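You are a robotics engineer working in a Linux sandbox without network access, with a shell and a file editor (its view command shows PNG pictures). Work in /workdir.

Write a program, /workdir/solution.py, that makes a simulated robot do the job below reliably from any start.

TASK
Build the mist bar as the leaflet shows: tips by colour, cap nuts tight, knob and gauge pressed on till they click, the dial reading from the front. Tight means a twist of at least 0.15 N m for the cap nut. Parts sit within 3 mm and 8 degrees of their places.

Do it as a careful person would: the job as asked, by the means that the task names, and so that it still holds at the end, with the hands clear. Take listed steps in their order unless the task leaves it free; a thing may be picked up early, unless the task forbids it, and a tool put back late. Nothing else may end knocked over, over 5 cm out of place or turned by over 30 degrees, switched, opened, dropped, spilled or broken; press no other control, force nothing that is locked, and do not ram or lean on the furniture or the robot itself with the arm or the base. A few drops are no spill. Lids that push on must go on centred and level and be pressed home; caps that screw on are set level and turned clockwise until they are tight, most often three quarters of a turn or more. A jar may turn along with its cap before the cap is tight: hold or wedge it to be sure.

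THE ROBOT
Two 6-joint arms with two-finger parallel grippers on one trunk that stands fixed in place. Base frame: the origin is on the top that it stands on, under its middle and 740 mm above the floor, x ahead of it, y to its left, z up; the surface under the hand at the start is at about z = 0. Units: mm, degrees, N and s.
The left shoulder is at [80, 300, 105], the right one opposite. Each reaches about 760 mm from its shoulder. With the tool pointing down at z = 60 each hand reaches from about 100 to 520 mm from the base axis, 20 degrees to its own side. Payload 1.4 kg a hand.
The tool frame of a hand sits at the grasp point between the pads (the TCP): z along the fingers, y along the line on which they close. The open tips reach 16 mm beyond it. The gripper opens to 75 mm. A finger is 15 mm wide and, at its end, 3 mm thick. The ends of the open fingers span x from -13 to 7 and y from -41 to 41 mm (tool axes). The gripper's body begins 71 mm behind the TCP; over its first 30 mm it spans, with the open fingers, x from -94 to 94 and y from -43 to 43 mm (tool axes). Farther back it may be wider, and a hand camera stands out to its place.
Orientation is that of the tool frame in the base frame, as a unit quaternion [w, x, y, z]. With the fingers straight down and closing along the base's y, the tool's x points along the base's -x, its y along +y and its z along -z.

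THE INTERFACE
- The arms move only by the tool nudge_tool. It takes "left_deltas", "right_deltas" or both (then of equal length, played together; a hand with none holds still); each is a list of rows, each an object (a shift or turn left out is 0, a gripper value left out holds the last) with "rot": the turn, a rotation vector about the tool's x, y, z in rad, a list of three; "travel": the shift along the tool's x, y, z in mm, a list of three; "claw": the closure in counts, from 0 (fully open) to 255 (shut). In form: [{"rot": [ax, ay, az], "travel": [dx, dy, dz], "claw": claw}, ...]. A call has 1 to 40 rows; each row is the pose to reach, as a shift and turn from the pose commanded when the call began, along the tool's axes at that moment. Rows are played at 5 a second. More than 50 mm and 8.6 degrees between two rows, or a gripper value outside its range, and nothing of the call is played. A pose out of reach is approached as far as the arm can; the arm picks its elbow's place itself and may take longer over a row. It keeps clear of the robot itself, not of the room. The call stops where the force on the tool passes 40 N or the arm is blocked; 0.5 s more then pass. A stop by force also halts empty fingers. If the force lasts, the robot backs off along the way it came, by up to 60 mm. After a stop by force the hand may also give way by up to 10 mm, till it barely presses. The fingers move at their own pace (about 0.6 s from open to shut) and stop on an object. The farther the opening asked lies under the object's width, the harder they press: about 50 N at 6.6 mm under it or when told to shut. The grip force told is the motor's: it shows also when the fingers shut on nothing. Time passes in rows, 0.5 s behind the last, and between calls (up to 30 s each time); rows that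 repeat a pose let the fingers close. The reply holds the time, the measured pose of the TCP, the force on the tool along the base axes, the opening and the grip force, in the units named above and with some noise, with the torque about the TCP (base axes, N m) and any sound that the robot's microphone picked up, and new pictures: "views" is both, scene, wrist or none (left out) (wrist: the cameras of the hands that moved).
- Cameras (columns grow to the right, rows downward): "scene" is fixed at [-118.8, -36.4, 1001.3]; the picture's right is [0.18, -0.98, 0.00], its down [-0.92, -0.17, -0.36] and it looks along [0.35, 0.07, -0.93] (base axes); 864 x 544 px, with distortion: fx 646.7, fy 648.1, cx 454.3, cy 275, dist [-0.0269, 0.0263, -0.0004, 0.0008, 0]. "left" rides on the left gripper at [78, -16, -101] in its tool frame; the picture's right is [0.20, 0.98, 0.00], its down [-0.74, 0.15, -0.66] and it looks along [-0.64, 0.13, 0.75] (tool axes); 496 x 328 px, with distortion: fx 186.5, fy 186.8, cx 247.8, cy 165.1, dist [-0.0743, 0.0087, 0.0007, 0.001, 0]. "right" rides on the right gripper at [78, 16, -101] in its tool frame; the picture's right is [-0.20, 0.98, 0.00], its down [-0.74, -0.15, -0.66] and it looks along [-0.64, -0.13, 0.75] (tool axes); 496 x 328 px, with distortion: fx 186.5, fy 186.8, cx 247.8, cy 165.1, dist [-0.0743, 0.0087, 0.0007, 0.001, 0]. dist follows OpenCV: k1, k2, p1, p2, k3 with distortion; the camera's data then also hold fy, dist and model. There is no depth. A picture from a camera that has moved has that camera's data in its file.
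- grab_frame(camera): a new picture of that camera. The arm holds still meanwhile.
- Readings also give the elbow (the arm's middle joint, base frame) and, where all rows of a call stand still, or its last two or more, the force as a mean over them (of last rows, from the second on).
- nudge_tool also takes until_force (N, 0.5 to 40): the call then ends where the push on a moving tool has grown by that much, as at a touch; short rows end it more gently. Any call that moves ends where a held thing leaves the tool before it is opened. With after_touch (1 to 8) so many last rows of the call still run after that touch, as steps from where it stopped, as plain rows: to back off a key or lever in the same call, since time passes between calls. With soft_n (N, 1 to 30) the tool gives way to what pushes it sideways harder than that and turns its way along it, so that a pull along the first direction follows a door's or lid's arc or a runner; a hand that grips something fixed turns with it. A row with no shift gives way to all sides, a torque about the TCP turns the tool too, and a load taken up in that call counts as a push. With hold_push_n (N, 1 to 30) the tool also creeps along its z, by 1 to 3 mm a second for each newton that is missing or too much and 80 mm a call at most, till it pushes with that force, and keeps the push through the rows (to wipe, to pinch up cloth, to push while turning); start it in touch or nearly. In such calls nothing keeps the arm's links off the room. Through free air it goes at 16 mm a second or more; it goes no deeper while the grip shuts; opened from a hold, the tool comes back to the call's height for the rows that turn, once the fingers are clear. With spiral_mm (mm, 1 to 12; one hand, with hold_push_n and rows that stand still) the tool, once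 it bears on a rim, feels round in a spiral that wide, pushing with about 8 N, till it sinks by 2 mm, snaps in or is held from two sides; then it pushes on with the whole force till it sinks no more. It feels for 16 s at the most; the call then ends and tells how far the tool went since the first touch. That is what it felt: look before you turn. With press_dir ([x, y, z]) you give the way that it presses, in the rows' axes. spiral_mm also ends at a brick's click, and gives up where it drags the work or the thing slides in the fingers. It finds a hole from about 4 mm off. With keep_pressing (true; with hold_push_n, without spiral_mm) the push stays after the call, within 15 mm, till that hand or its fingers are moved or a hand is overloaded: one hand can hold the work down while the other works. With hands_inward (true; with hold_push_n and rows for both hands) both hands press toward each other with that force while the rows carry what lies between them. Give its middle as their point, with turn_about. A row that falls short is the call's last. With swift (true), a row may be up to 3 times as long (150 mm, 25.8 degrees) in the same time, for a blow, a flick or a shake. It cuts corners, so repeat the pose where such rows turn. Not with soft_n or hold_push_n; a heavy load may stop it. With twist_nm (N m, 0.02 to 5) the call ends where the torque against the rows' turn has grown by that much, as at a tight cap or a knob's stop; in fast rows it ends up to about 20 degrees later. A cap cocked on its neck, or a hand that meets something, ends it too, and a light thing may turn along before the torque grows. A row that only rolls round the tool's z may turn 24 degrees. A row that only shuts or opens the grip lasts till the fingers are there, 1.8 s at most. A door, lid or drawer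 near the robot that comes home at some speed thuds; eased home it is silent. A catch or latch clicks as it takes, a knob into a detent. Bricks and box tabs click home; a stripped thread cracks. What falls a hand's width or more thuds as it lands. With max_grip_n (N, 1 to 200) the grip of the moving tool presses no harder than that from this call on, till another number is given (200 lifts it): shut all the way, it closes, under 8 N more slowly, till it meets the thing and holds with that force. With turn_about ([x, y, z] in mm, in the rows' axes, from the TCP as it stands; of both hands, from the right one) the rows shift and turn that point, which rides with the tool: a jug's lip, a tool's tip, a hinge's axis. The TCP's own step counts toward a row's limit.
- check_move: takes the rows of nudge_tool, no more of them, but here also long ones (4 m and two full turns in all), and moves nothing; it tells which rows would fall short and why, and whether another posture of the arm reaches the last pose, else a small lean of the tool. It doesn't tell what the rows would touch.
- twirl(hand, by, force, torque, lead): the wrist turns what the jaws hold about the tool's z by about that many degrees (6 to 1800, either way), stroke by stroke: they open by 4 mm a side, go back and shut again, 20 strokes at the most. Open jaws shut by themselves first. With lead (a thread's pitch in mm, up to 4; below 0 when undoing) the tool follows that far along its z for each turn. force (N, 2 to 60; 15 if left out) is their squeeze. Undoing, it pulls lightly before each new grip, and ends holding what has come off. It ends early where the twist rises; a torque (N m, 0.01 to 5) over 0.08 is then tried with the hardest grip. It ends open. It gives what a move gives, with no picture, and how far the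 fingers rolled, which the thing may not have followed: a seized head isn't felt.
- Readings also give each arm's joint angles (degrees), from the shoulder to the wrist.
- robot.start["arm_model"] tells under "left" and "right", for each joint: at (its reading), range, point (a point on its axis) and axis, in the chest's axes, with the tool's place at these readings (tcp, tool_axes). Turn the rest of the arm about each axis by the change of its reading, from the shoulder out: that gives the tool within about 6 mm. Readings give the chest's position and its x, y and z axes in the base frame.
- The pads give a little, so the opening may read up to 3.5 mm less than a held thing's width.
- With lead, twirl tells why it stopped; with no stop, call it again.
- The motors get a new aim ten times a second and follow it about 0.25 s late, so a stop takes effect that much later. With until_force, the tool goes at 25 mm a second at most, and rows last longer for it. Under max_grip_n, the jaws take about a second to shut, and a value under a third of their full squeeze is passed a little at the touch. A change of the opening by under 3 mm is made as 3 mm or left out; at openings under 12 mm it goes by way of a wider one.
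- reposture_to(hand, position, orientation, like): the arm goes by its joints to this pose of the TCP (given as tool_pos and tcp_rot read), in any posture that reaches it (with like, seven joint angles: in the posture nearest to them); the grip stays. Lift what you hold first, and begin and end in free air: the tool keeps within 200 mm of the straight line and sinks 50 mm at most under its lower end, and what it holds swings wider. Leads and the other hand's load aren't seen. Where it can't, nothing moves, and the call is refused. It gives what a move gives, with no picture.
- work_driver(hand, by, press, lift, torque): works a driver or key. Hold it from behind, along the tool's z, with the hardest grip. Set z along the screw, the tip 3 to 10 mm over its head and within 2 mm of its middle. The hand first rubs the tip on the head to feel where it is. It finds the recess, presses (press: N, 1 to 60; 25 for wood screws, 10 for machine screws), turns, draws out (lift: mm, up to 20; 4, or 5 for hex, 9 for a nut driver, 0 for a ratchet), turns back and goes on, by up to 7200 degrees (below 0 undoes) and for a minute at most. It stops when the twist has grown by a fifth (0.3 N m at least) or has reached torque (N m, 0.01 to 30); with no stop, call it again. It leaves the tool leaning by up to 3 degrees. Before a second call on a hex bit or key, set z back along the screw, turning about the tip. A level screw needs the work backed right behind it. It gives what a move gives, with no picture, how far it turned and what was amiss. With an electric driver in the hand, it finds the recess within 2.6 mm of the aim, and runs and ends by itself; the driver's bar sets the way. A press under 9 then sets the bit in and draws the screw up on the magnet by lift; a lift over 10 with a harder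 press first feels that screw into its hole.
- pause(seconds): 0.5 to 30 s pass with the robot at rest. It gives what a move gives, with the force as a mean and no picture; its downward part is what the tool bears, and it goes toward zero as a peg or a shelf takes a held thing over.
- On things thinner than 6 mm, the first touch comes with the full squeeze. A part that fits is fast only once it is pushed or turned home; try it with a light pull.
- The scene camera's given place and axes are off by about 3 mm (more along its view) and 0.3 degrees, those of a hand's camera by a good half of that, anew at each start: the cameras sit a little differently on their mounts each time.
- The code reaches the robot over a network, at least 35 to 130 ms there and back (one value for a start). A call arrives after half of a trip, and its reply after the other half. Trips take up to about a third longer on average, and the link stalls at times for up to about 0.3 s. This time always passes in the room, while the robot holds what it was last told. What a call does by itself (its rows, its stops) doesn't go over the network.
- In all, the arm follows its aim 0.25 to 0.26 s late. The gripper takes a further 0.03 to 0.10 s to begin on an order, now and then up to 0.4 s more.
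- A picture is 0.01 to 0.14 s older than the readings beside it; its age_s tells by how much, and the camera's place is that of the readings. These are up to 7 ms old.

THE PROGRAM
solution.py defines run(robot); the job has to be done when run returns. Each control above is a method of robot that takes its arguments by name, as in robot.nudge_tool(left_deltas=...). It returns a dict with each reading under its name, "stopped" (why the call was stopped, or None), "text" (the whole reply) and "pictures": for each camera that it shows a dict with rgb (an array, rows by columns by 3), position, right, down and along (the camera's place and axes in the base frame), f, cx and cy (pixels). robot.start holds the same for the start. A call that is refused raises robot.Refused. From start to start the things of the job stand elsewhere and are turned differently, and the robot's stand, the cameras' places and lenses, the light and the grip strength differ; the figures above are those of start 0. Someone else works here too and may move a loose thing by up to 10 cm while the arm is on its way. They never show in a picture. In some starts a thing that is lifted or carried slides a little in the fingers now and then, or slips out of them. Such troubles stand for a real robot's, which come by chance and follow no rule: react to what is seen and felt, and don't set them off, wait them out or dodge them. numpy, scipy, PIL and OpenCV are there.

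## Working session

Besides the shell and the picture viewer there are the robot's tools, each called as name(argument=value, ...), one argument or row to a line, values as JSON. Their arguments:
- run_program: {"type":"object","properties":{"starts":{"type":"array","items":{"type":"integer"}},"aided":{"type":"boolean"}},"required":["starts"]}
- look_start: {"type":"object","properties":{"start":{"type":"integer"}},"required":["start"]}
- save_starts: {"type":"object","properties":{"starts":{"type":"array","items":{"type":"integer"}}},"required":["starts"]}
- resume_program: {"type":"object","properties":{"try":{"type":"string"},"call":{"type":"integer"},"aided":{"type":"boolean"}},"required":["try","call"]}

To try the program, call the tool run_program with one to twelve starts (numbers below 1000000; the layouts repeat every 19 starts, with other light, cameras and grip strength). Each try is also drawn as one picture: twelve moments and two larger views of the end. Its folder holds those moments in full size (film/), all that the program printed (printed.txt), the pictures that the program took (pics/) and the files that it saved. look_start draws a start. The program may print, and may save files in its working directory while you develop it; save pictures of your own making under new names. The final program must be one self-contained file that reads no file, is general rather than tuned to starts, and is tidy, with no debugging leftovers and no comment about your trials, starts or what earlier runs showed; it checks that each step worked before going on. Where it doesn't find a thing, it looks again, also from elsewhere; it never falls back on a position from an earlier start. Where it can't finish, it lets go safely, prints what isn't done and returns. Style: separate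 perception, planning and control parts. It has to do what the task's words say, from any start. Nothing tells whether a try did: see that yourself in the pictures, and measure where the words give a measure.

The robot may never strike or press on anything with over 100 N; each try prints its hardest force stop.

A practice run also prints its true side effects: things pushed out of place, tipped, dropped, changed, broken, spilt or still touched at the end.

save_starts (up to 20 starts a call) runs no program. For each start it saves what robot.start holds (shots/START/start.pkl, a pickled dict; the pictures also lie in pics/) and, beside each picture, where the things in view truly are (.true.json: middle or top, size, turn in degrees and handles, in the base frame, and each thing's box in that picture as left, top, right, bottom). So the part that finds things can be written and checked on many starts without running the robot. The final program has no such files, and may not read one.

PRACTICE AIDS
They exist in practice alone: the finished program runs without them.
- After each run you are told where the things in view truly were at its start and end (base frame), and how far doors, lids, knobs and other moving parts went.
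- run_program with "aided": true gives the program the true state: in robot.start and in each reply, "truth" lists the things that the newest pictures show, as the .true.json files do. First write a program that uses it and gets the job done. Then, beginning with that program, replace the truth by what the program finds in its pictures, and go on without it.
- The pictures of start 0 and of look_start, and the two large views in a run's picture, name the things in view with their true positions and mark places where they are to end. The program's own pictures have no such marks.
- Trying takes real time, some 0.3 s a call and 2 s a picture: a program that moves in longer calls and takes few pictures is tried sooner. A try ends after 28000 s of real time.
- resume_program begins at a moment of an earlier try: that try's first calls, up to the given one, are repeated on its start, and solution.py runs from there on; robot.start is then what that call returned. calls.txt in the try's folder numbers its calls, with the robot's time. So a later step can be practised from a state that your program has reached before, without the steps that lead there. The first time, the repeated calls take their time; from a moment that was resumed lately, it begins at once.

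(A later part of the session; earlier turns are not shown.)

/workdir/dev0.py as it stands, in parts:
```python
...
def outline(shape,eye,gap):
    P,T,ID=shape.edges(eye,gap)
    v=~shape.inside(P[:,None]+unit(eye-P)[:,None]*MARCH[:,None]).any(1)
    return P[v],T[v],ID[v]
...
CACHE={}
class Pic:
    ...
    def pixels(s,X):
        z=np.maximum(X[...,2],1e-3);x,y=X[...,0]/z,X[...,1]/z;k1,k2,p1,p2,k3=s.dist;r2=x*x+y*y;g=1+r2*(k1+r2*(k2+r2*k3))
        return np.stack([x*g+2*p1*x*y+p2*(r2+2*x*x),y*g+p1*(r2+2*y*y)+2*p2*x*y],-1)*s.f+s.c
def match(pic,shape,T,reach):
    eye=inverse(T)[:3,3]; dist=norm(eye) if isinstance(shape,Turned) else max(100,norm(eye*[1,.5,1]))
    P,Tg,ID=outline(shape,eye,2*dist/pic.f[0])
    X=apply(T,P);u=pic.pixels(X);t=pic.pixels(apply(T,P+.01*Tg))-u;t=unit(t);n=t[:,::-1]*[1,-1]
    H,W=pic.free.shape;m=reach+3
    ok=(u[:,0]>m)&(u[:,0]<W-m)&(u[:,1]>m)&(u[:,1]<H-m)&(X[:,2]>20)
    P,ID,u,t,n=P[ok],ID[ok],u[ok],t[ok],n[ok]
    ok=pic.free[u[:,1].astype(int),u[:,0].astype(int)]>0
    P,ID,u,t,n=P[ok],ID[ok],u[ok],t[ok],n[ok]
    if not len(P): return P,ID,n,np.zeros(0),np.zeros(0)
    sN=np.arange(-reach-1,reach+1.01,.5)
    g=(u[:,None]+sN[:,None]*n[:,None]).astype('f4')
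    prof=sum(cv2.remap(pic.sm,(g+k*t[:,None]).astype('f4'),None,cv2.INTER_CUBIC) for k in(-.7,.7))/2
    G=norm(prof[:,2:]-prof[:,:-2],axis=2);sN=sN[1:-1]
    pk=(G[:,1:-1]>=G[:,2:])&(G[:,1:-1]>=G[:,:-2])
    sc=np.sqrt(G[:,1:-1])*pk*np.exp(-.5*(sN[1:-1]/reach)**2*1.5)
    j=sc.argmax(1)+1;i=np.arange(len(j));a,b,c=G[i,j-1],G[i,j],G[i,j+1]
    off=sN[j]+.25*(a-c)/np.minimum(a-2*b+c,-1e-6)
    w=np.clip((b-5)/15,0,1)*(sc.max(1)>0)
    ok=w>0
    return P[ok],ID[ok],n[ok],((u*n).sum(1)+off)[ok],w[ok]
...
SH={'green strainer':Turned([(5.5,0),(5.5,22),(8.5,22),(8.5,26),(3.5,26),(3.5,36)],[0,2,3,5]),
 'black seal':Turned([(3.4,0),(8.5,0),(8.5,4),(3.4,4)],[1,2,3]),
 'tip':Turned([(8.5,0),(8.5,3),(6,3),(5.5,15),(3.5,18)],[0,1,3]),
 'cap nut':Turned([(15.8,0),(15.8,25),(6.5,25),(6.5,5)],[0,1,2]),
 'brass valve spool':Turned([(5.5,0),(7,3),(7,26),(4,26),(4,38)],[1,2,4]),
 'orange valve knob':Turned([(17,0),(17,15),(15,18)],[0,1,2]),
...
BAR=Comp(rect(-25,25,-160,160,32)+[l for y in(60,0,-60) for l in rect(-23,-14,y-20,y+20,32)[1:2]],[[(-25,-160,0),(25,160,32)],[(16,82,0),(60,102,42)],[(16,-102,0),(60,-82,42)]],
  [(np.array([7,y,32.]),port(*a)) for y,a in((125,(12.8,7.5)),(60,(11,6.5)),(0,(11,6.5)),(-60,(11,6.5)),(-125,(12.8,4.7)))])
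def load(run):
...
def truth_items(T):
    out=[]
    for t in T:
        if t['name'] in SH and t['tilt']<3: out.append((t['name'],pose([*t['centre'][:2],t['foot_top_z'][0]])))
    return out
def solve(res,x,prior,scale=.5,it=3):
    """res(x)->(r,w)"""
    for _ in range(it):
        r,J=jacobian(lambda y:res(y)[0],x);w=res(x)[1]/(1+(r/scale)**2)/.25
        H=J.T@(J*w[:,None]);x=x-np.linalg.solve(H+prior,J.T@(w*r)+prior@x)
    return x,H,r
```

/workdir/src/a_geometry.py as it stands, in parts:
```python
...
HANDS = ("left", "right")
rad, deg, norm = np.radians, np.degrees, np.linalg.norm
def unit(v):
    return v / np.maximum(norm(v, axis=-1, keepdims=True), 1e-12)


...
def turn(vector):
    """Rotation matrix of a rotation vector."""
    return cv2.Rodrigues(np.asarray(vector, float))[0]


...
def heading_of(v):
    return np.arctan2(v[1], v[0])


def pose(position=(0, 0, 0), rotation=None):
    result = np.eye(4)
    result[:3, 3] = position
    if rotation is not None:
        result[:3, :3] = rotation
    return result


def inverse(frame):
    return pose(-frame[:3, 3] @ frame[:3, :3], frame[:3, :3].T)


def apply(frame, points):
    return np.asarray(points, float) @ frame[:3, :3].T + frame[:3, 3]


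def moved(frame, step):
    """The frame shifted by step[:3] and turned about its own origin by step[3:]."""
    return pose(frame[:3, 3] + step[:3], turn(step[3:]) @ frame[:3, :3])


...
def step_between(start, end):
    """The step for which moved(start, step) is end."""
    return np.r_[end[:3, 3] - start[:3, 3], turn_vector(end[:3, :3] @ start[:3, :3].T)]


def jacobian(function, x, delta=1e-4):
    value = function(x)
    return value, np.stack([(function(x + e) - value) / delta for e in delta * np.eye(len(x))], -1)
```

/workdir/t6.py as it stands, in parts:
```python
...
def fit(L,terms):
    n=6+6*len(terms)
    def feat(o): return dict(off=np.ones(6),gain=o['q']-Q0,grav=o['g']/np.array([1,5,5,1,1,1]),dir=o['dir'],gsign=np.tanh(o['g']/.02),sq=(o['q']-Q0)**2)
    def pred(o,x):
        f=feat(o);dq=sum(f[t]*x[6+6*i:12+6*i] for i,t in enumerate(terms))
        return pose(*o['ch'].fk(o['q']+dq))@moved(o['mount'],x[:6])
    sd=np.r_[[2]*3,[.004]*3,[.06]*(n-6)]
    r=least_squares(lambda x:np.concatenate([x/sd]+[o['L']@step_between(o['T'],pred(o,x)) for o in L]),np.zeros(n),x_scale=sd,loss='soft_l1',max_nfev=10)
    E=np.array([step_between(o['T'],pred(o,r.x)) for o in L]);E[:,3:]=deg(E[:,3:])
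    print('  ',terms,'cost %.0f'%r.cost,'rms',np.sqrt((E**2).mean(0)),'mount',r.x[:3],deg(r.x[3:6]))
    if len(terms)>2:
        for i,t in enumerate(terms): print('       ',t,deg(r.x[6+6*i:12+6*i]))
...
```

View /workdir/tmp/m.png

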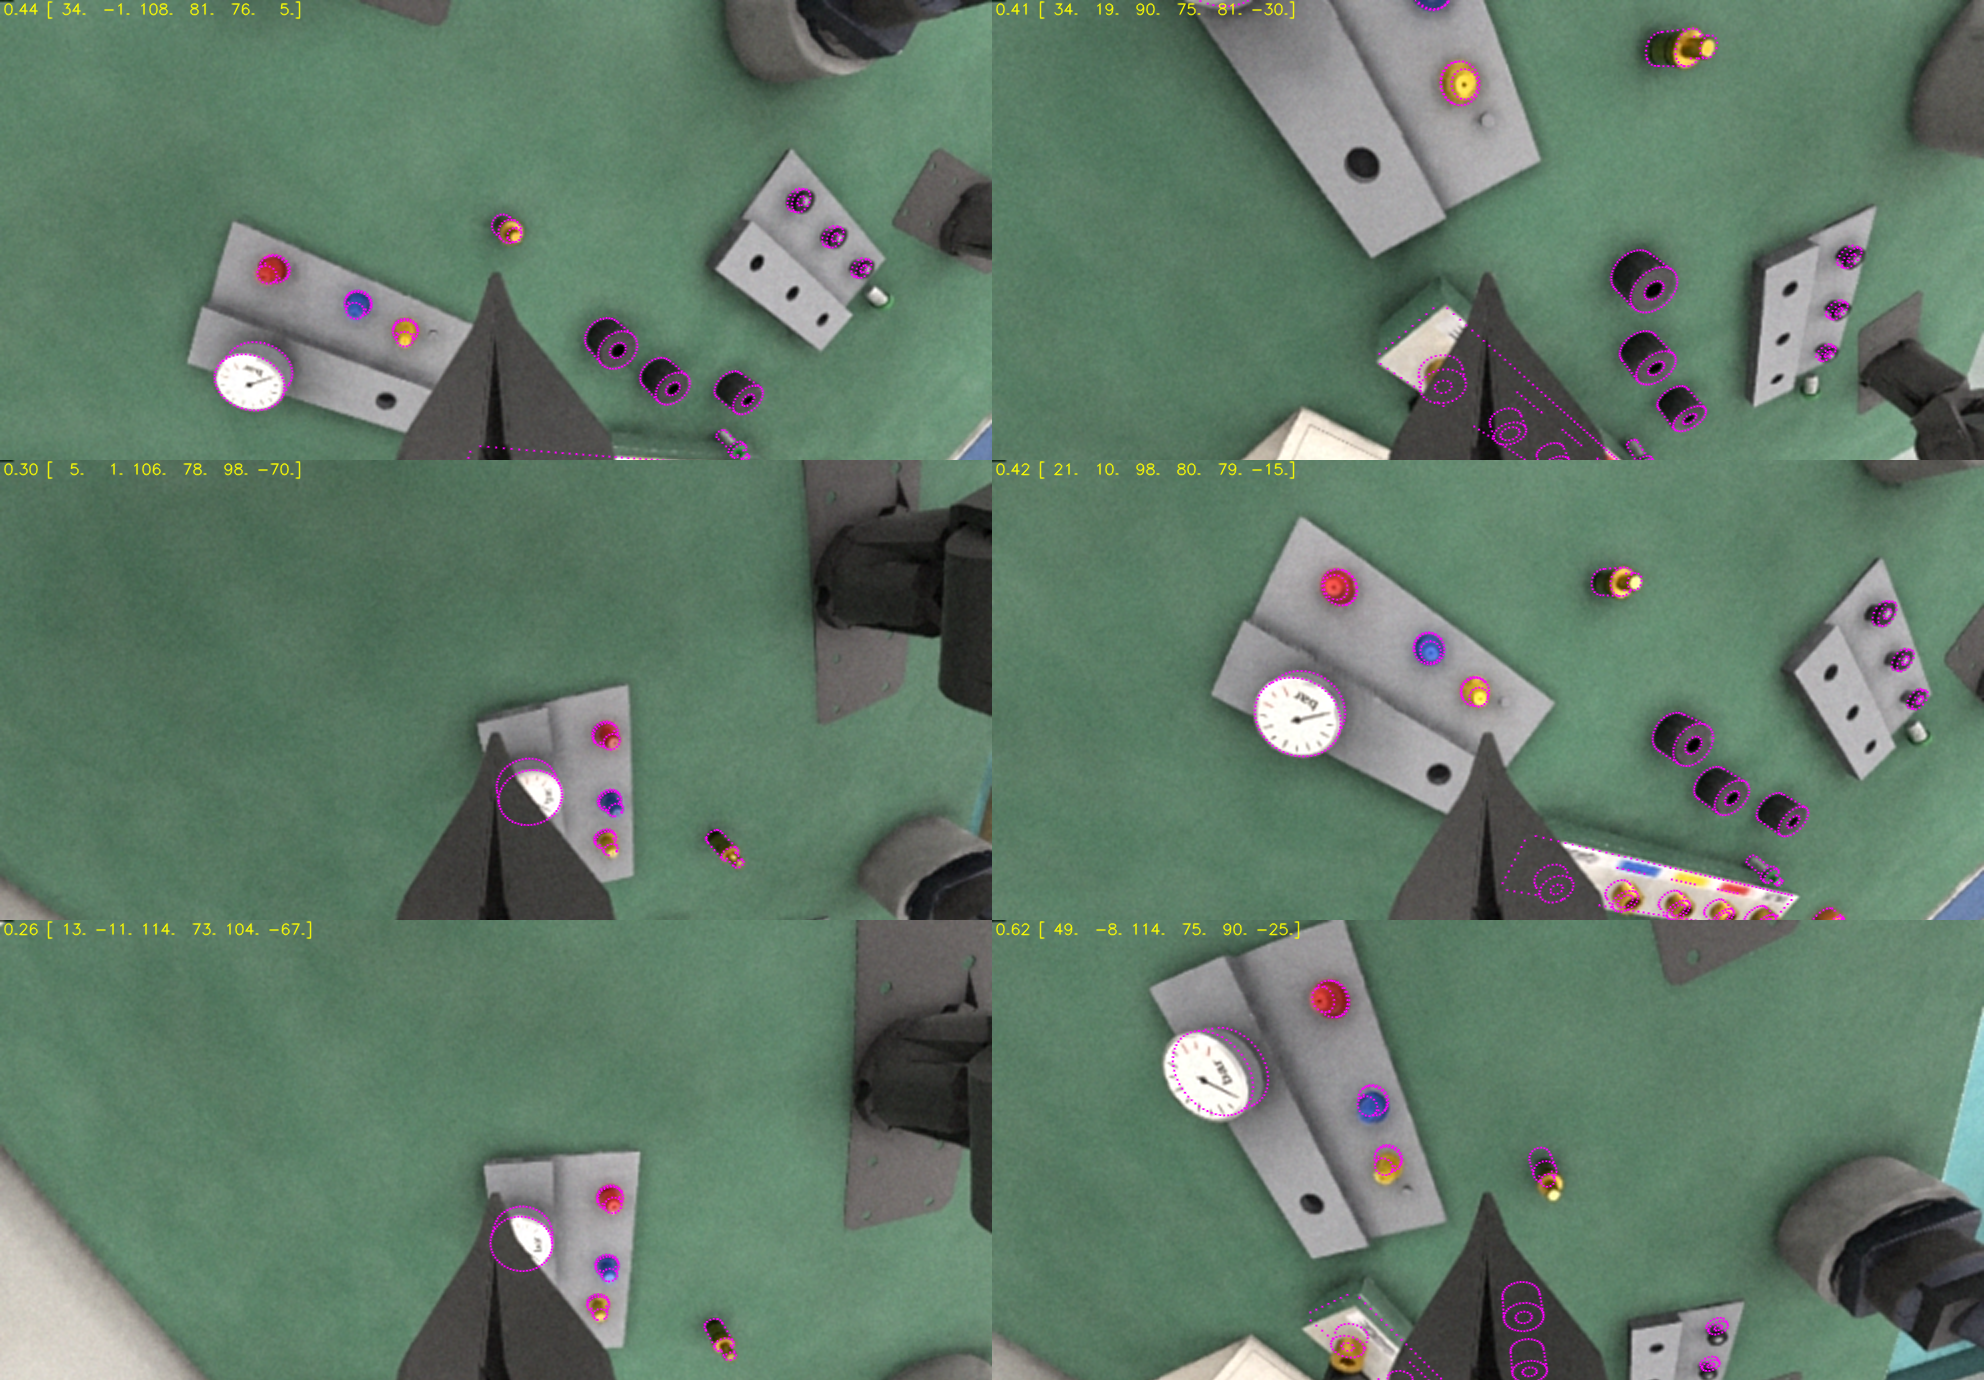

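```bash
cd /workdir; python3 - <<'E'
s=open('dev0.py').read()
s=s.replace("def match(pic,shape,T,reach):","def match(pic,shape,T,reach,shift=None):")
s=s.replace("    H,W=pic.free.shape;m=reach+3\n","    if shift is not None: u=u+shift\n    H,W=pic.free.shape;m=reach+3\n")
s+='''
def tensor(pic):
    sm=pic.sm
    if 'tid' not in CACHE or CACHE['tid'] is not pic:
        gx=cv2.Sobel(sm,5,1,0)/8;gy=cv2.Sobel(sm,5,0,1)/8
        CACHE.update(tid=pic,t=np.stack([(gx*gx).sum(2),(gx*gy).sum(2),(gy*gy).sum(2)],-1)*pic.free[...,None])
    return CACHE['t']
def shift_search(pic,shape,T,R):
    eye=inverse(T)[:3,3];P,Tg,ID=outline(shape,eye,2*norm(eye)/pic.f[0])
    u=pic.pixels(apply(T,P));t=unit(pic.pixels(apply(T,P+.01*Tg))-u);n=t[:,::-1]*[1,-1]
    H,W=pic.free.shape
    if u.min()<3 or u[:,0].max()>W-4 or u[:,1].max()>H-4 or pic.free[u[:,1].astype(int),u[:,0].astype(int)].mean()<.8: return None,0
    d=np.arange(-R,R+1);ui=np.round(u).astype(int)
    S=tensor(pic)[np.clip(ui[:,1,None,None]+d[:,None],0,H-1),np.clip(ui[:,0,None,None]+d,0,W-1)]
    a=(S*np.c_[n[:,0]**2,2*n[:,0]*n[:,1],n[:,1]**2][:,None,None]).sum(-1);b=S[...,0]+S[...,2]-a
    sc=((a-b)/(a+b+60)).mean(0)
    i,j=np.unravel_index(sc.argmax(),sc.shape)
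    return np.array([d[j],d[i]],float),sc.max()
'''
open('dev0.py','w').write(s)
E
cat > t5.py <<'E'
from dev0 import *
prior=np.diag(1/np.array([3,3,3,.02,.02,.02])**2)/9
out={}
for s,b0 in ((0,(371.5,33,0)),(1,(371.5,-60,0)),(5,(378,-57,0.5)),(15,(365,-5.3,.5))):
    pics,bar=pickle.load(open(f'tmp/all{s}.pkl','rb'));bar=pose([b0[0],b0[1],0],turn([0,0,rad(b0[2])]))
    for p in pics: p.T=p.T0
    for stage in range(3):
        Hs=np.eye(3)*1e-3;gs=np.zeros(3)
        for p in pics:
            parts=[(SH[n],T,False) for n,T in truth_items(p.truth)];x=step_between(p.T0,p.T);p.H=np.zeros((6,6));p.med=9;isbar=np.zeros(0)
            for it,R in enumerate((10,4,3,0,0) if stage==0 else (4,0,0)):
                M=[]
                items=parts+([(t,bar@pose(at),True) for at,t in BAR.turned] if R else [(BAR,bar,True)])
                for sh,T,ib in items:
                    X=apply(inverse(p.T),T[:3,3])
                    if sh is not BAR and (X[2]<30 or norm(X)>400 or abs(X[0]/X[2])>1.6): continue
                    d=None
                    if R:
                        d,sc=shift_search(p,sh,inverse(p.T)@T,R)
                        if sc<.3: continue
                    P,ID,n,d,w=match(p,sh,inverse(p.T)@T,1.5 if R else 2,d);M.append((apply(T,P),n,d,w*(.3 if ib and stage==0 else 1),np.full(len(w),ib)))
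                if not M: break
                P,n,d,w,isbar=[np.concatenate(a) for a in zip(*M)]
                if len(P)<5: break
                x,H,r=solve(lambda x:((p.pixels(apply(inverse(moved(p.T0,x)),P))*n).sum(1)-d,w),x,prior,scale=max(.8,R/3),it=4);p.T=moved(p.T0,x);p.H=H;p.med=np.median(abs(r))
            if isbar.sum()>30 and p.med<.5:
                Pb=apply(inverse(bar),P)
                f=lambda y:(p.pixels(apply(inverse(moved(p.T,y[:6])),np.where(isbar[:,None],apply(moved(bar,np.array([y[6],y[7],0,0,0,y[8]])),Pb),P)))*n).sum(1)-d
                r,J=jacobian(f,np.zeros(9));ww=w/(1+(r/1.)**2);HH=J.T@(J*ww[:,None]);g=J.T@(ww*r);K=HH[6:,:6]@np.linalg.inv(HH[:6,:6]+prior/4)
                Hs+=HH[6:,6:]-K@HH[:6,6:];gs+=g[6:]-K@g[:6]
        y=-1.5*np.linalg.solve(Hs,gs);bar=moved(bar,np.array([y[0],y[1],0,0,0,y[2]]))
        print(s,' bar',bar[:3,3],deg(heading_of(bar[:3,0])),'med',np.percentile([p.med for p in pics],[25,50,75]))
    pickle.dump((pics,bar),open(f'tmp/all{s}.pkl','wb'))
    for h in HANDS: out[s,h]=[dict(q=p.q,T=p.T,H=p.H,med=p.med,mount=p.mount,tool=p.tool,ch=p.ch,F=p.o[h+'_force'],cmd=p.o.get('_cmd',{}).get(h)) for p in pics if p.hand==h]
pickle.dump(out,open('tmp/poses.pkl','wb'))
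E
export OMP_NUM_THREADS=1; time python3 t5.py; sed -i "s/for terms in(.*): fit/for terms in(['off'],['off','gain','grav','dir']): fit/; s/max_nfev=10/max_nfev=25/" t6.py; python3 t6.py
```

```text
0  bar [371.48  34.41   0.  ] 0.02663817558234113 med [0.38 0.46 0.57]
0  bar [371.29  36.31   0.  ] -0.007189456897425343 med [0.4  0.46 0.54]
0  bar [371.2   37.91   0.  ] -0.09513612745203581 med [0.36 0.43 0.5 ]
1  bar [371.51 -59.97   0.  ] 0.18410659393877296 med [0.32 0.38 0.42]
1  bar [371.39 -60.04   0.  ] 0.18758698234594864 med [0.31 0.36 0.4 ]
1  bar [371.37 -60.05   0.  ] 0.18903679134054654 med [0.32 0.36 0.39]
5  bar [376.86 -57.2    0.  ] 0.48697536045185447 med [0.39 0.47 0.54]
5  bar [375.02 -57.75   0.  ] 0.587520748118442 med [0.4  0.48 0.58]
5  bar [373.24 -58.47   0.  ] 0.43094757630299285 med [0.38 0.46 0.56]
15  bar [365.37  -5.56   0.  ] 0.6072574230295965 med [0.49 0.54 0.62]
15  bar [366.6   -6.25   0.  ] 0.6873867027974928 med [0.5  0.58 0.67]
15  bar [368.6   -7.78   0.  ] 0.37580651606821147 med [0.47 0.54 0.6 ]
(0, 'left') 30 [0.42 0.28 0.31 0.05 0.09 0.04]
   ['off'] cost 283 rms [2.32 2.16 1.8  0.41 0.41 0.31] mount [ 2.15  0.73 -3.17] [-0.35 -0.23 -0.03]
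   ['off', 'gain', 'grav', 'dir'] cost 217 rms [2.33 2.13 1.26 0.35 0.34 0.33] mount [ 1.88  0.93 -0.99] [-0.29 -0.33 -0.04]
        off [-1.06 -3.38  4.01 -0.71 -2.83  0.91]
        gain [ 0.37 -3.15 -0.32  0.08  0.72  0.23]
        grav [ 0.    2.13 -3.31  1.1   1.35 -0.  ]
        dir [-0.12  0.04 -0.02 -0.03 -0.07 -0.03]
(0, 'right') 39 [0.43 0.28 0.3  0.06 0.11 0.04]
   ['off'] cost 1423 rms [6.87 5.87 4.44 0.52 1.79 0.35] mount [-6.01 -0.75 -2.95] [-0.06  0.77  0.03]
   ['off', 'gain', 'grav', 'dir'] cost 1018 rms [5.52 4.9  3.61 0.69 1.43 0.41] mount [-2.92 -1.53  4.75] [-0.21  0.37  0.03]
        off [-2.27  9.66 -6.84  5.24 -0.34 -2.67]
        gain [-0.83  0.52 -3.54  0.42  0.91  0.13]
        grav [ 0.   -3.87  2.29  0.7   1.82  0.  ]
        dir [-0.17 -0.06  0.02  0.   -0.04 -0.3 ]
(1, 'left') 48 [0.46 0.29 0.33 0.06 0.08 0.04]
   ['off'] cost 554 rms [2.2  1.35 1.79 0.32 0.65 0.18] mount [ 0.45  0.22 -5.37] [-0.4   0.29 -0.02]
   ['off', 'gain', 'grav', 'dir'] cost 276 rms [1.84 1.13 1.38 0.21 0.42 0.15] mount [ 1.    0.45 -1.09] [-0.21  0.19 -0.03]
        off [ 0.19 -3.09 -0.48 -0.26  0.25  0.8 ]
        gain [ 0.1  -2.56 -0.01 -0.28 -0.4  -0.02]
        grav [ 0.    2.05  0.43  0.14  0.02 -0.  ]
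        dir [-0.07  0.03 -0.01 -0.05 -0.01  0.  ]
(1, 'right') 54 [0.31 0.23 0.2  0.04 0.07 0.02]
   ['off'] cost 765 rms [3.16 2.3  3.37 0.73 0.67 0.16] mount [-0.08  2.43 -8.03] [ 0.08 -0.26 -0.05]
   ['off', 'gain', 'grav', 'dir'] cost 580 rms [2.88 2.53 3.01 0.75 0.75 0.22] mount [-1.72  3.07 -5.18] [ 0.16 -0.11 -0.04]
        off [ 0.57 -7.8   6.47 -2.78  0.06  1.08]
        gain [ 0.63 -5.91  0.52  0.83 -0.06  0.16]
        grav [-0.    4.54 -4.06  1.14  0.67 -0.  ]
        dir [-0.13  0.04  0.03 -0.01 -0.06  0.  ]
(5, 'left') 23 [0.35 0.33 0.34 0.08 0.08 0.03]
   ['off'] cost 473 rms [4.45 3.91 2.92 0.23 0.9  0.39] mount [-2.96  2.55  1.34] [-0.08 -0.08 -0.02]
   ['off', 'gain', 'grav', 'dir'] cost 337 rms [3.86 2.39 2.75 0.35 1.   0.41] mount [-1.77  2.37  4.43] [-0.12 -0.21 -0.03]
        off [-0.79  9.14 -7.64  2.37  1.55 -0.91]
        gain [-1.03  6.95 -0.51 -0.65 -0.6   0.12]
        grav [ 0.   -4.73  5.33  0.41  0.06  0.  ]
        dir [-0.09  0.04 -0.01 -0.    0.15  0.07]
(5, 'right') 35 [0.36 0.26 0.25 0.06 0.08 0.03]
   ['off'] cost 862 rms [6.02 3.25 5.08 0.97 1.12 0.46] mount [  5.75  -0.19 -11.21] [-0.01 -1.2   0.03]
   ['off', 'gain', 'grav', 'dir'] cost 535 rms [4.03 3.32 2.15 0.59 0.81 0.44] mount [  0.58  -1.69 -13.88] [-0.44 -0.18  0.06]
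        off [  0.49 -27.44  21.39  -5.68  -0.73   1.75]
        gain [  0.85 -24.92   1.7    2.25  -1.04   0.27]
        grav [  0.    16.76 -15.     2.56  -1.7   -0.  ]
        dir [-0.1   0.01  0.04  0.06  0.05  0.01]
(15, 'left') 17 [0.44 0.25 0.27 0.07 0.09 0.03]
   ['off'] cost 296 rms [4.4  3.59 3.56 0.99 1.12 0.28] mount [-2.22  2.24 -5.82] [-0.23  0.48 -0.04]
   ['off', 'gain', 'grav', 'dir'] cost 254 rms [4.51 3.56 3.19 0.94 1.22 0.18] mount [-2.23  2.18 -8.31] [-0.14  0.35 -0.04]
        off [ 0.43  4.95  2.93 -2.24  1.02  1.7 ]
        gain [-0.02  3.48 -0.61  0.76 -0.88  0.08]
        grav [-0.   -2.94 -0.99  0.68 -0.72 -0.  ]
        dir [-0.16  0.38 -0.03  0.02  0.02  0.01]
(15, 'right') 24 [0.39 0.25 0.27 0.07 0.11 0.03]
   ['off'] cost 746 rms [4.84 5.63 4.   0.59 0.9  0.67] mount [-3.98 -1.06  4.47] [ 0.36 -0.11  0.04]
   ['off', 'gain', 'grav', 'dir'] cost 451 rms [4.49 2.79 3.06 0.51 0.66 0.66] mount [-0.91 -0.33  3.1 ] [0.91 0.23 0.02]
        off [ -1.95   0.53 -11.6    5.01  -0.32   0.64]
        gain [-2.43 -2.08  3.24  5.57  0.43 -0.55]
        grav [0.   2.56 5.5  0.73 0.59 0.  ]
        dir [-0.39 -0.04 -0.03 -0.01 -0.07 -0.73]
real	1m23.437s
user	1m21.915s
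sys	0m0.406s
```

```bash
cd /workdir; python3 - <<'E'
s=open('t5.py').read()
s=s.replace("for stage in range(3):","for stage in range(5):").replace("(10,4,3,0,0) if stage==0 else (4,0,0)","(10,4,3,2) if stage==0 else (4,2,0)")
s=s.replace("items=parts+([(t,bar@pose(at),True) for at,t in BAR.turned] if R else [(BAR,bar,True)])","items=parts+([] if stage==0 else [(t,bar@pose(at),True) for at,t in BAR.turned] if R else [(BAR,bar,True)])")
s=s.replace("        y=-1.5*np.linalg.solve(Hs,gs);","""        if stage==0:
            good=[p for p in pics if p.med<.5 and np.sqrt(np.diag(np.linalg.inv(p.H)))[:3].max()<1]
            A=[]
            for p in good:
                for at,t in BAR.turned:
                    T=inverse(p.T)@bar@pose(at)
                    if T[2,3]<50 or norm(T[:3,3])>300: continue
                    d,sc=shift_search(p,t,T,10)
                    if sc>.35: A.append((p,at+[0,0,8],p.pixels(apply(T,[0,0,8]))+d))
            from scipy.optimize import least_squares
            mv=lambda y:moved(bar,np.array([y[0],y[1],0,0,0,y[2]/100]))
            r=least_squares(lambda y:np.concatenate([p.pixels(apply(inverse(p.T)@mv(y),P))-u for p,P,u in A]),np.zeros(3),loss='cauchy');bar=mv(r.x);print(len(good),len(A),np.median(abs(r.fun)))
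        y=-1.5*np.linalg.solve(Hs,gs);""")
open('t5.py','w').write(s)
E
export OMP_NUM_THREADS=1; time python3 t5.py;  python3 t6.py
```

```text
40 27 0.6264584445622177
0  bar [371.29  41.06   0.  ] 0.07367558701470467 med [0.31 0.38 0.48]
0  bar [371.14  40.28   0.  ] 0.003884622480874116 med [0.35 0.41 0.48]
0  bar [371.1   40.04   0.  ] -0.032245573320585225 med [0.34 0.41 0.45]
0  bar [371.08  39.97   0.  ] -0.03483603395289991 med [0.34 0.41 0.45]
0  bar [371.08  39.96   0.  ] -0.03796903632819317 med [0.34 0.42 0.45]
62 37 0.41572911756675524
1  bar [373.18 -59.43   0.  ] 0.12763321010062953 med [0.27 0.35 0.4 ]
1  bar [371.84 -59.85   0.  ] 0.15028349262038684 med [0.35 0.41 0.47]
1  bar [371.42 -60.01   0.  ] 0.17913333212620353 med [0.32 0.37 0.4 ]
1  bar [371.37 -60.05   0.  ] 0.18830210118877486 med [0.31 0.35 0.39]
1  bar [371.36 -60.05   0.  ] 0.18904447102516989 med [0.31 0.35 0.39]
37 31 0.7879857580121836
5  bar [373.17 -60.07   0.  ] 0.6827708871277776 med [0.29 0.35 0.41]
5  bar [371.56 -60.15   0.  ] 0.22163130078889168 med [0.38 0.43 0.48]
5  bar [370.89 -60.19   0.  ] -0.0005425843811226211 med [0.33 0.39 0.44]
5  bar [370.77 -60.29   0.  ] -0.05638331890308009 med [0.31 0.37 0.42]
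5  bar [370.75 -60.31   0.  ] -0.0670402688605529 med [0.31 0.37 0.42]
71 47 0.9945402824875771
15  bar [371.81  -9.63   0.  ] 0.08800425737196133 med [0.33 0.43 0.49]
15  bar [371.07 -10.29   0.  ] -0.1215437230789962 med [0.4  0.45 0.5 ]
15  bar [370.89 -10.38   0.  ] -0.15788740209395813 med [0.37 0.42 0.48]
15  bar [370.87 -10.41   0.  ] -0.17118137610421685 med [0.37 0.41 0.48]
15  bar [370.87 -10.39   0.  ] -0.16749560616531173 med [0.37 0.41 0.49]
(0, 'left') 44 [0.41 0.27 0.31 0.06 0.09 0.04]
   ['off'] cost 555 rms [3.09 1.51 2.39 0.22 0.74 0.19] mount [ 0.28  1.58 -7.11] [-0.12  0.06 -0.05]
   ['off', 'gain', 'grav', 'dir'] cost 403 rms [3.25 1.41 2.2  0.25 0.71 0.21] mount [-0.19  1.48 -4.63] [-0.13  0.03 -0.05]
        off [-1.05 -4.65  3.94 -1.45 -2.81  1.05]
        gain [ 0.4  -3.88  0.14  0.46  0.38  0.22]
        grav [-0.    2.97 -2.66  0.99  0.65  0.  ]
        dir [-0.09 -0.   -0.03  0.   -0.03  0.03]
(0, 'right') 47 [0.39 0.25 0.28 0.06 0.1  0.03]
   ['off'] cost 1439 rms [5.3  5.56 2.47 0.43 1.14 0.29] mount [-4.21 -0.51  5.19] [0.03 0.74 0.02]
   ['off', 'gain', 'grav', 'dir'] cost 990 rms [3.52 5.46 1.93 0.52 0.95 0.33] mount [-1.86 -0.58 12.16] [-0.06  0.21  0.01]
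        off [ -2.32  19.61 -15.38   7.54  -0.46  -2.96]
        gain [-0.52 11.93 -2.82 -4.71 -0.75  0.14]
        grav [ 0.   -9.72  7.88 -1.33 -0.13 -0.  ]
        dir [-0.09 -0.02  0.04  0.05 -0.13 -0.15]
(1, 'left') 48 [0.46 0.28 0.34 0.06 0.08 0.04]
   ['off'] cost 554 rms [2.28 1.55 1.8  0.34 0.72 0.19] mount [ 0.41  0.14 -5.7 ] [-0.4   0.27 -0.02]
   ['off', 'gain', 'grav', 'dir'] cost 279 rms [1.91 1.35 1.39 0.24 0.45 0.16] mount [ 1.14  0.42 -0.87] [-0.26  0.14 -0.03]
        off [ 0.21 -3.15 -0.31 -0.21  0.24  0.82]
        gain [ 0.06 -2.67 -0.04 -0.29 -1.2  -0.01]
        grav [ 0.    2.09  0.26  0.17 -0.88 -0.  ]
        dir [-0.06  0.03 -0.01 -0.05 -0.01 -0.  ]
(1, 'right') 54 [0.31 0.23 0.2  0.04 0.07 0.02]
   ['off'] cost 771 rms [3.22 2.27 3.35 0.72 0.68 0.16] mount [-0.07  2.38 -8.05] [ 0.07 -0.27 -0.04]
   ['off', 'gain', 'grav', 'dir'] cost 585 rms [2.95 2.54 2.97 0.75 0.76 0.23] mount [-1.6   3.1  -4.51] [ 0.16 -0.15 -0.04]
        off [ 0.57 -7.76  6.41 -2.61  0.06  1.08]
        gain [ 0.64 -5.94  0.46  0.7  -0.1   0.18]
        grav [ 0.    4.52 -4.14  1.16  0.78 -0.  ]
        dir [-0.13  0.05  0.03 -0.01 -0.06 -0.  ]
(5, 'left') 44 [0.36 0.31 0.42 0.07 0.09 0.04]
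   ['off'] cost 769 rms [2.25 4.59 2.88 0.33 0.48 0.19] mount [-3.95  2.59 -1.35] [-0.1   0.16 -0.01]
   ['off', 'gain', 'grav', 'dir'] cost 591 rms [1.8  3.95 3.03 0.39 0.52 0.19] mount [-3.04  3.18  4.47] [-0.12  0.05 -0.01]
        off [-0.49  9.57 -9.09  3.23  1.59 -0.7 ]
        gain [-0.31  7.06 -0.33 -1.7  -0.96 -0.03]
        grav [-0.   -4.62  5.91 -0.47 -0.68  0.  ]
        dir [-0.12 -0.03 -0.03 -0.02  0.07  0.05]
(5, 'right') 57 [0.32 0.23 0.24 0.05 0.08 0.03]
   ['off'] cost 866 rms [2.96 1.75 2.44 0.38 0.59 0.15] mount [ 1.81 -0.62 -6.49] [-0.12 -0.3   0.01]
   ['off', 'gain', 'grav', 'dir'] cost 586 rms [2.28 1.6  1.56 0.36 0.52 0.15] mount [ 0.56 -0.61 -5.17] [-0.28 -0.15  0.03]
        off [ 0.01 -9.11 11.08 -3.19 -1.44  1.3 ]
        gain [ 0.54 -7.92  0.05  0.09 -0.45  0.15]
        grav [-0.    5.34 -7.49  1.27  0.2  -0.  ]
        dir [-0.09 -0.04 -0.    0.02  0.02 -0.01]
(15, 'left') 54 [0.3  0.21 0.24 0.04 0.07 0.03]
   ['off'] cost 376 rms [1.42 1.08 1.02 0.25 0.38 0.16] mount [ 1.08  1.17 -2.3 ] [-0.12 -0.12 -0.02]
   ['off', 'gain', 'grav', 'dir'] cost 259 rms [1.14 0.9  0.94 0.23 0.32 0.12] mount [ 0.6   0.91 -0.3 ] [-0.23 -0.11 -0.02]
        off [ 0.59 -2.35  0.83 -0.61  1.41  1.97]
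        gain [ 0.2  -2.03  0.41  0.76 -1.2   0.04]
        grav [-0.    1.75 -0.84  0.76 -0.52  0.  ]
        dir [-0.1   0.01  0.01  0.03  0.    0.02]
(15, 'right') 43 [0.36 0.24 0.21 0.06 0.09 0.02]
   ['off'] cost 1258 rms [3.57 6.12 2.79 0.46 0.78 0.2 ] mount [-5.81 -0.59 -4.98] [0.06 0.25 0.03]
   ['off', 'gain', 'grav', 'dir'] cost 1001 rms [3.54 4.71 2.09 0.49 0.85 0.45] mount [-2.84 -0.23  0.16] [0.17 0.03 0.02]
        off [ -2.04  17.75 -14.13   4.92   0.19   0.8 ]
        gain [-1.1  12.94 -1.07 -1.58  0.97 -0.14]
        grav [ 0.   -9.02  9.57 -0.59  1.24  0.  ]
        dir [-0.15 -0.01 -0.02 -0.05 -0.08 -0.4 ]
real	1m57.421s
user	1m55.397s
sys	0m0.955s
```

```bash
cd /workdir && ls && wc -l *.py src/*
```

```text
__pycache__
cal0.py
crop.py
dev0.py
kin0.py
lab.py
lastpics.py
mont.py
pics
runs
shots
solution.py
src
start0
t1.py
t2.py
t3.py
t4.py
t5.py
t6.py
t7.py
tmp
vis0.py
   42 cal0.py
    5 crop.py
  158 dev0.py
   38 kin0.py
   44 lab.py
    6 lastpics.py
   14 mont.py
   31 solution.py
   33 t1.py
   23 t2.py
   48 t3.py
   41 t4.py
   47 t5.py
   35 t6.py
    7 t7.py
   12 vis0.py
   92 src/a_geometry.py
  676 total
```

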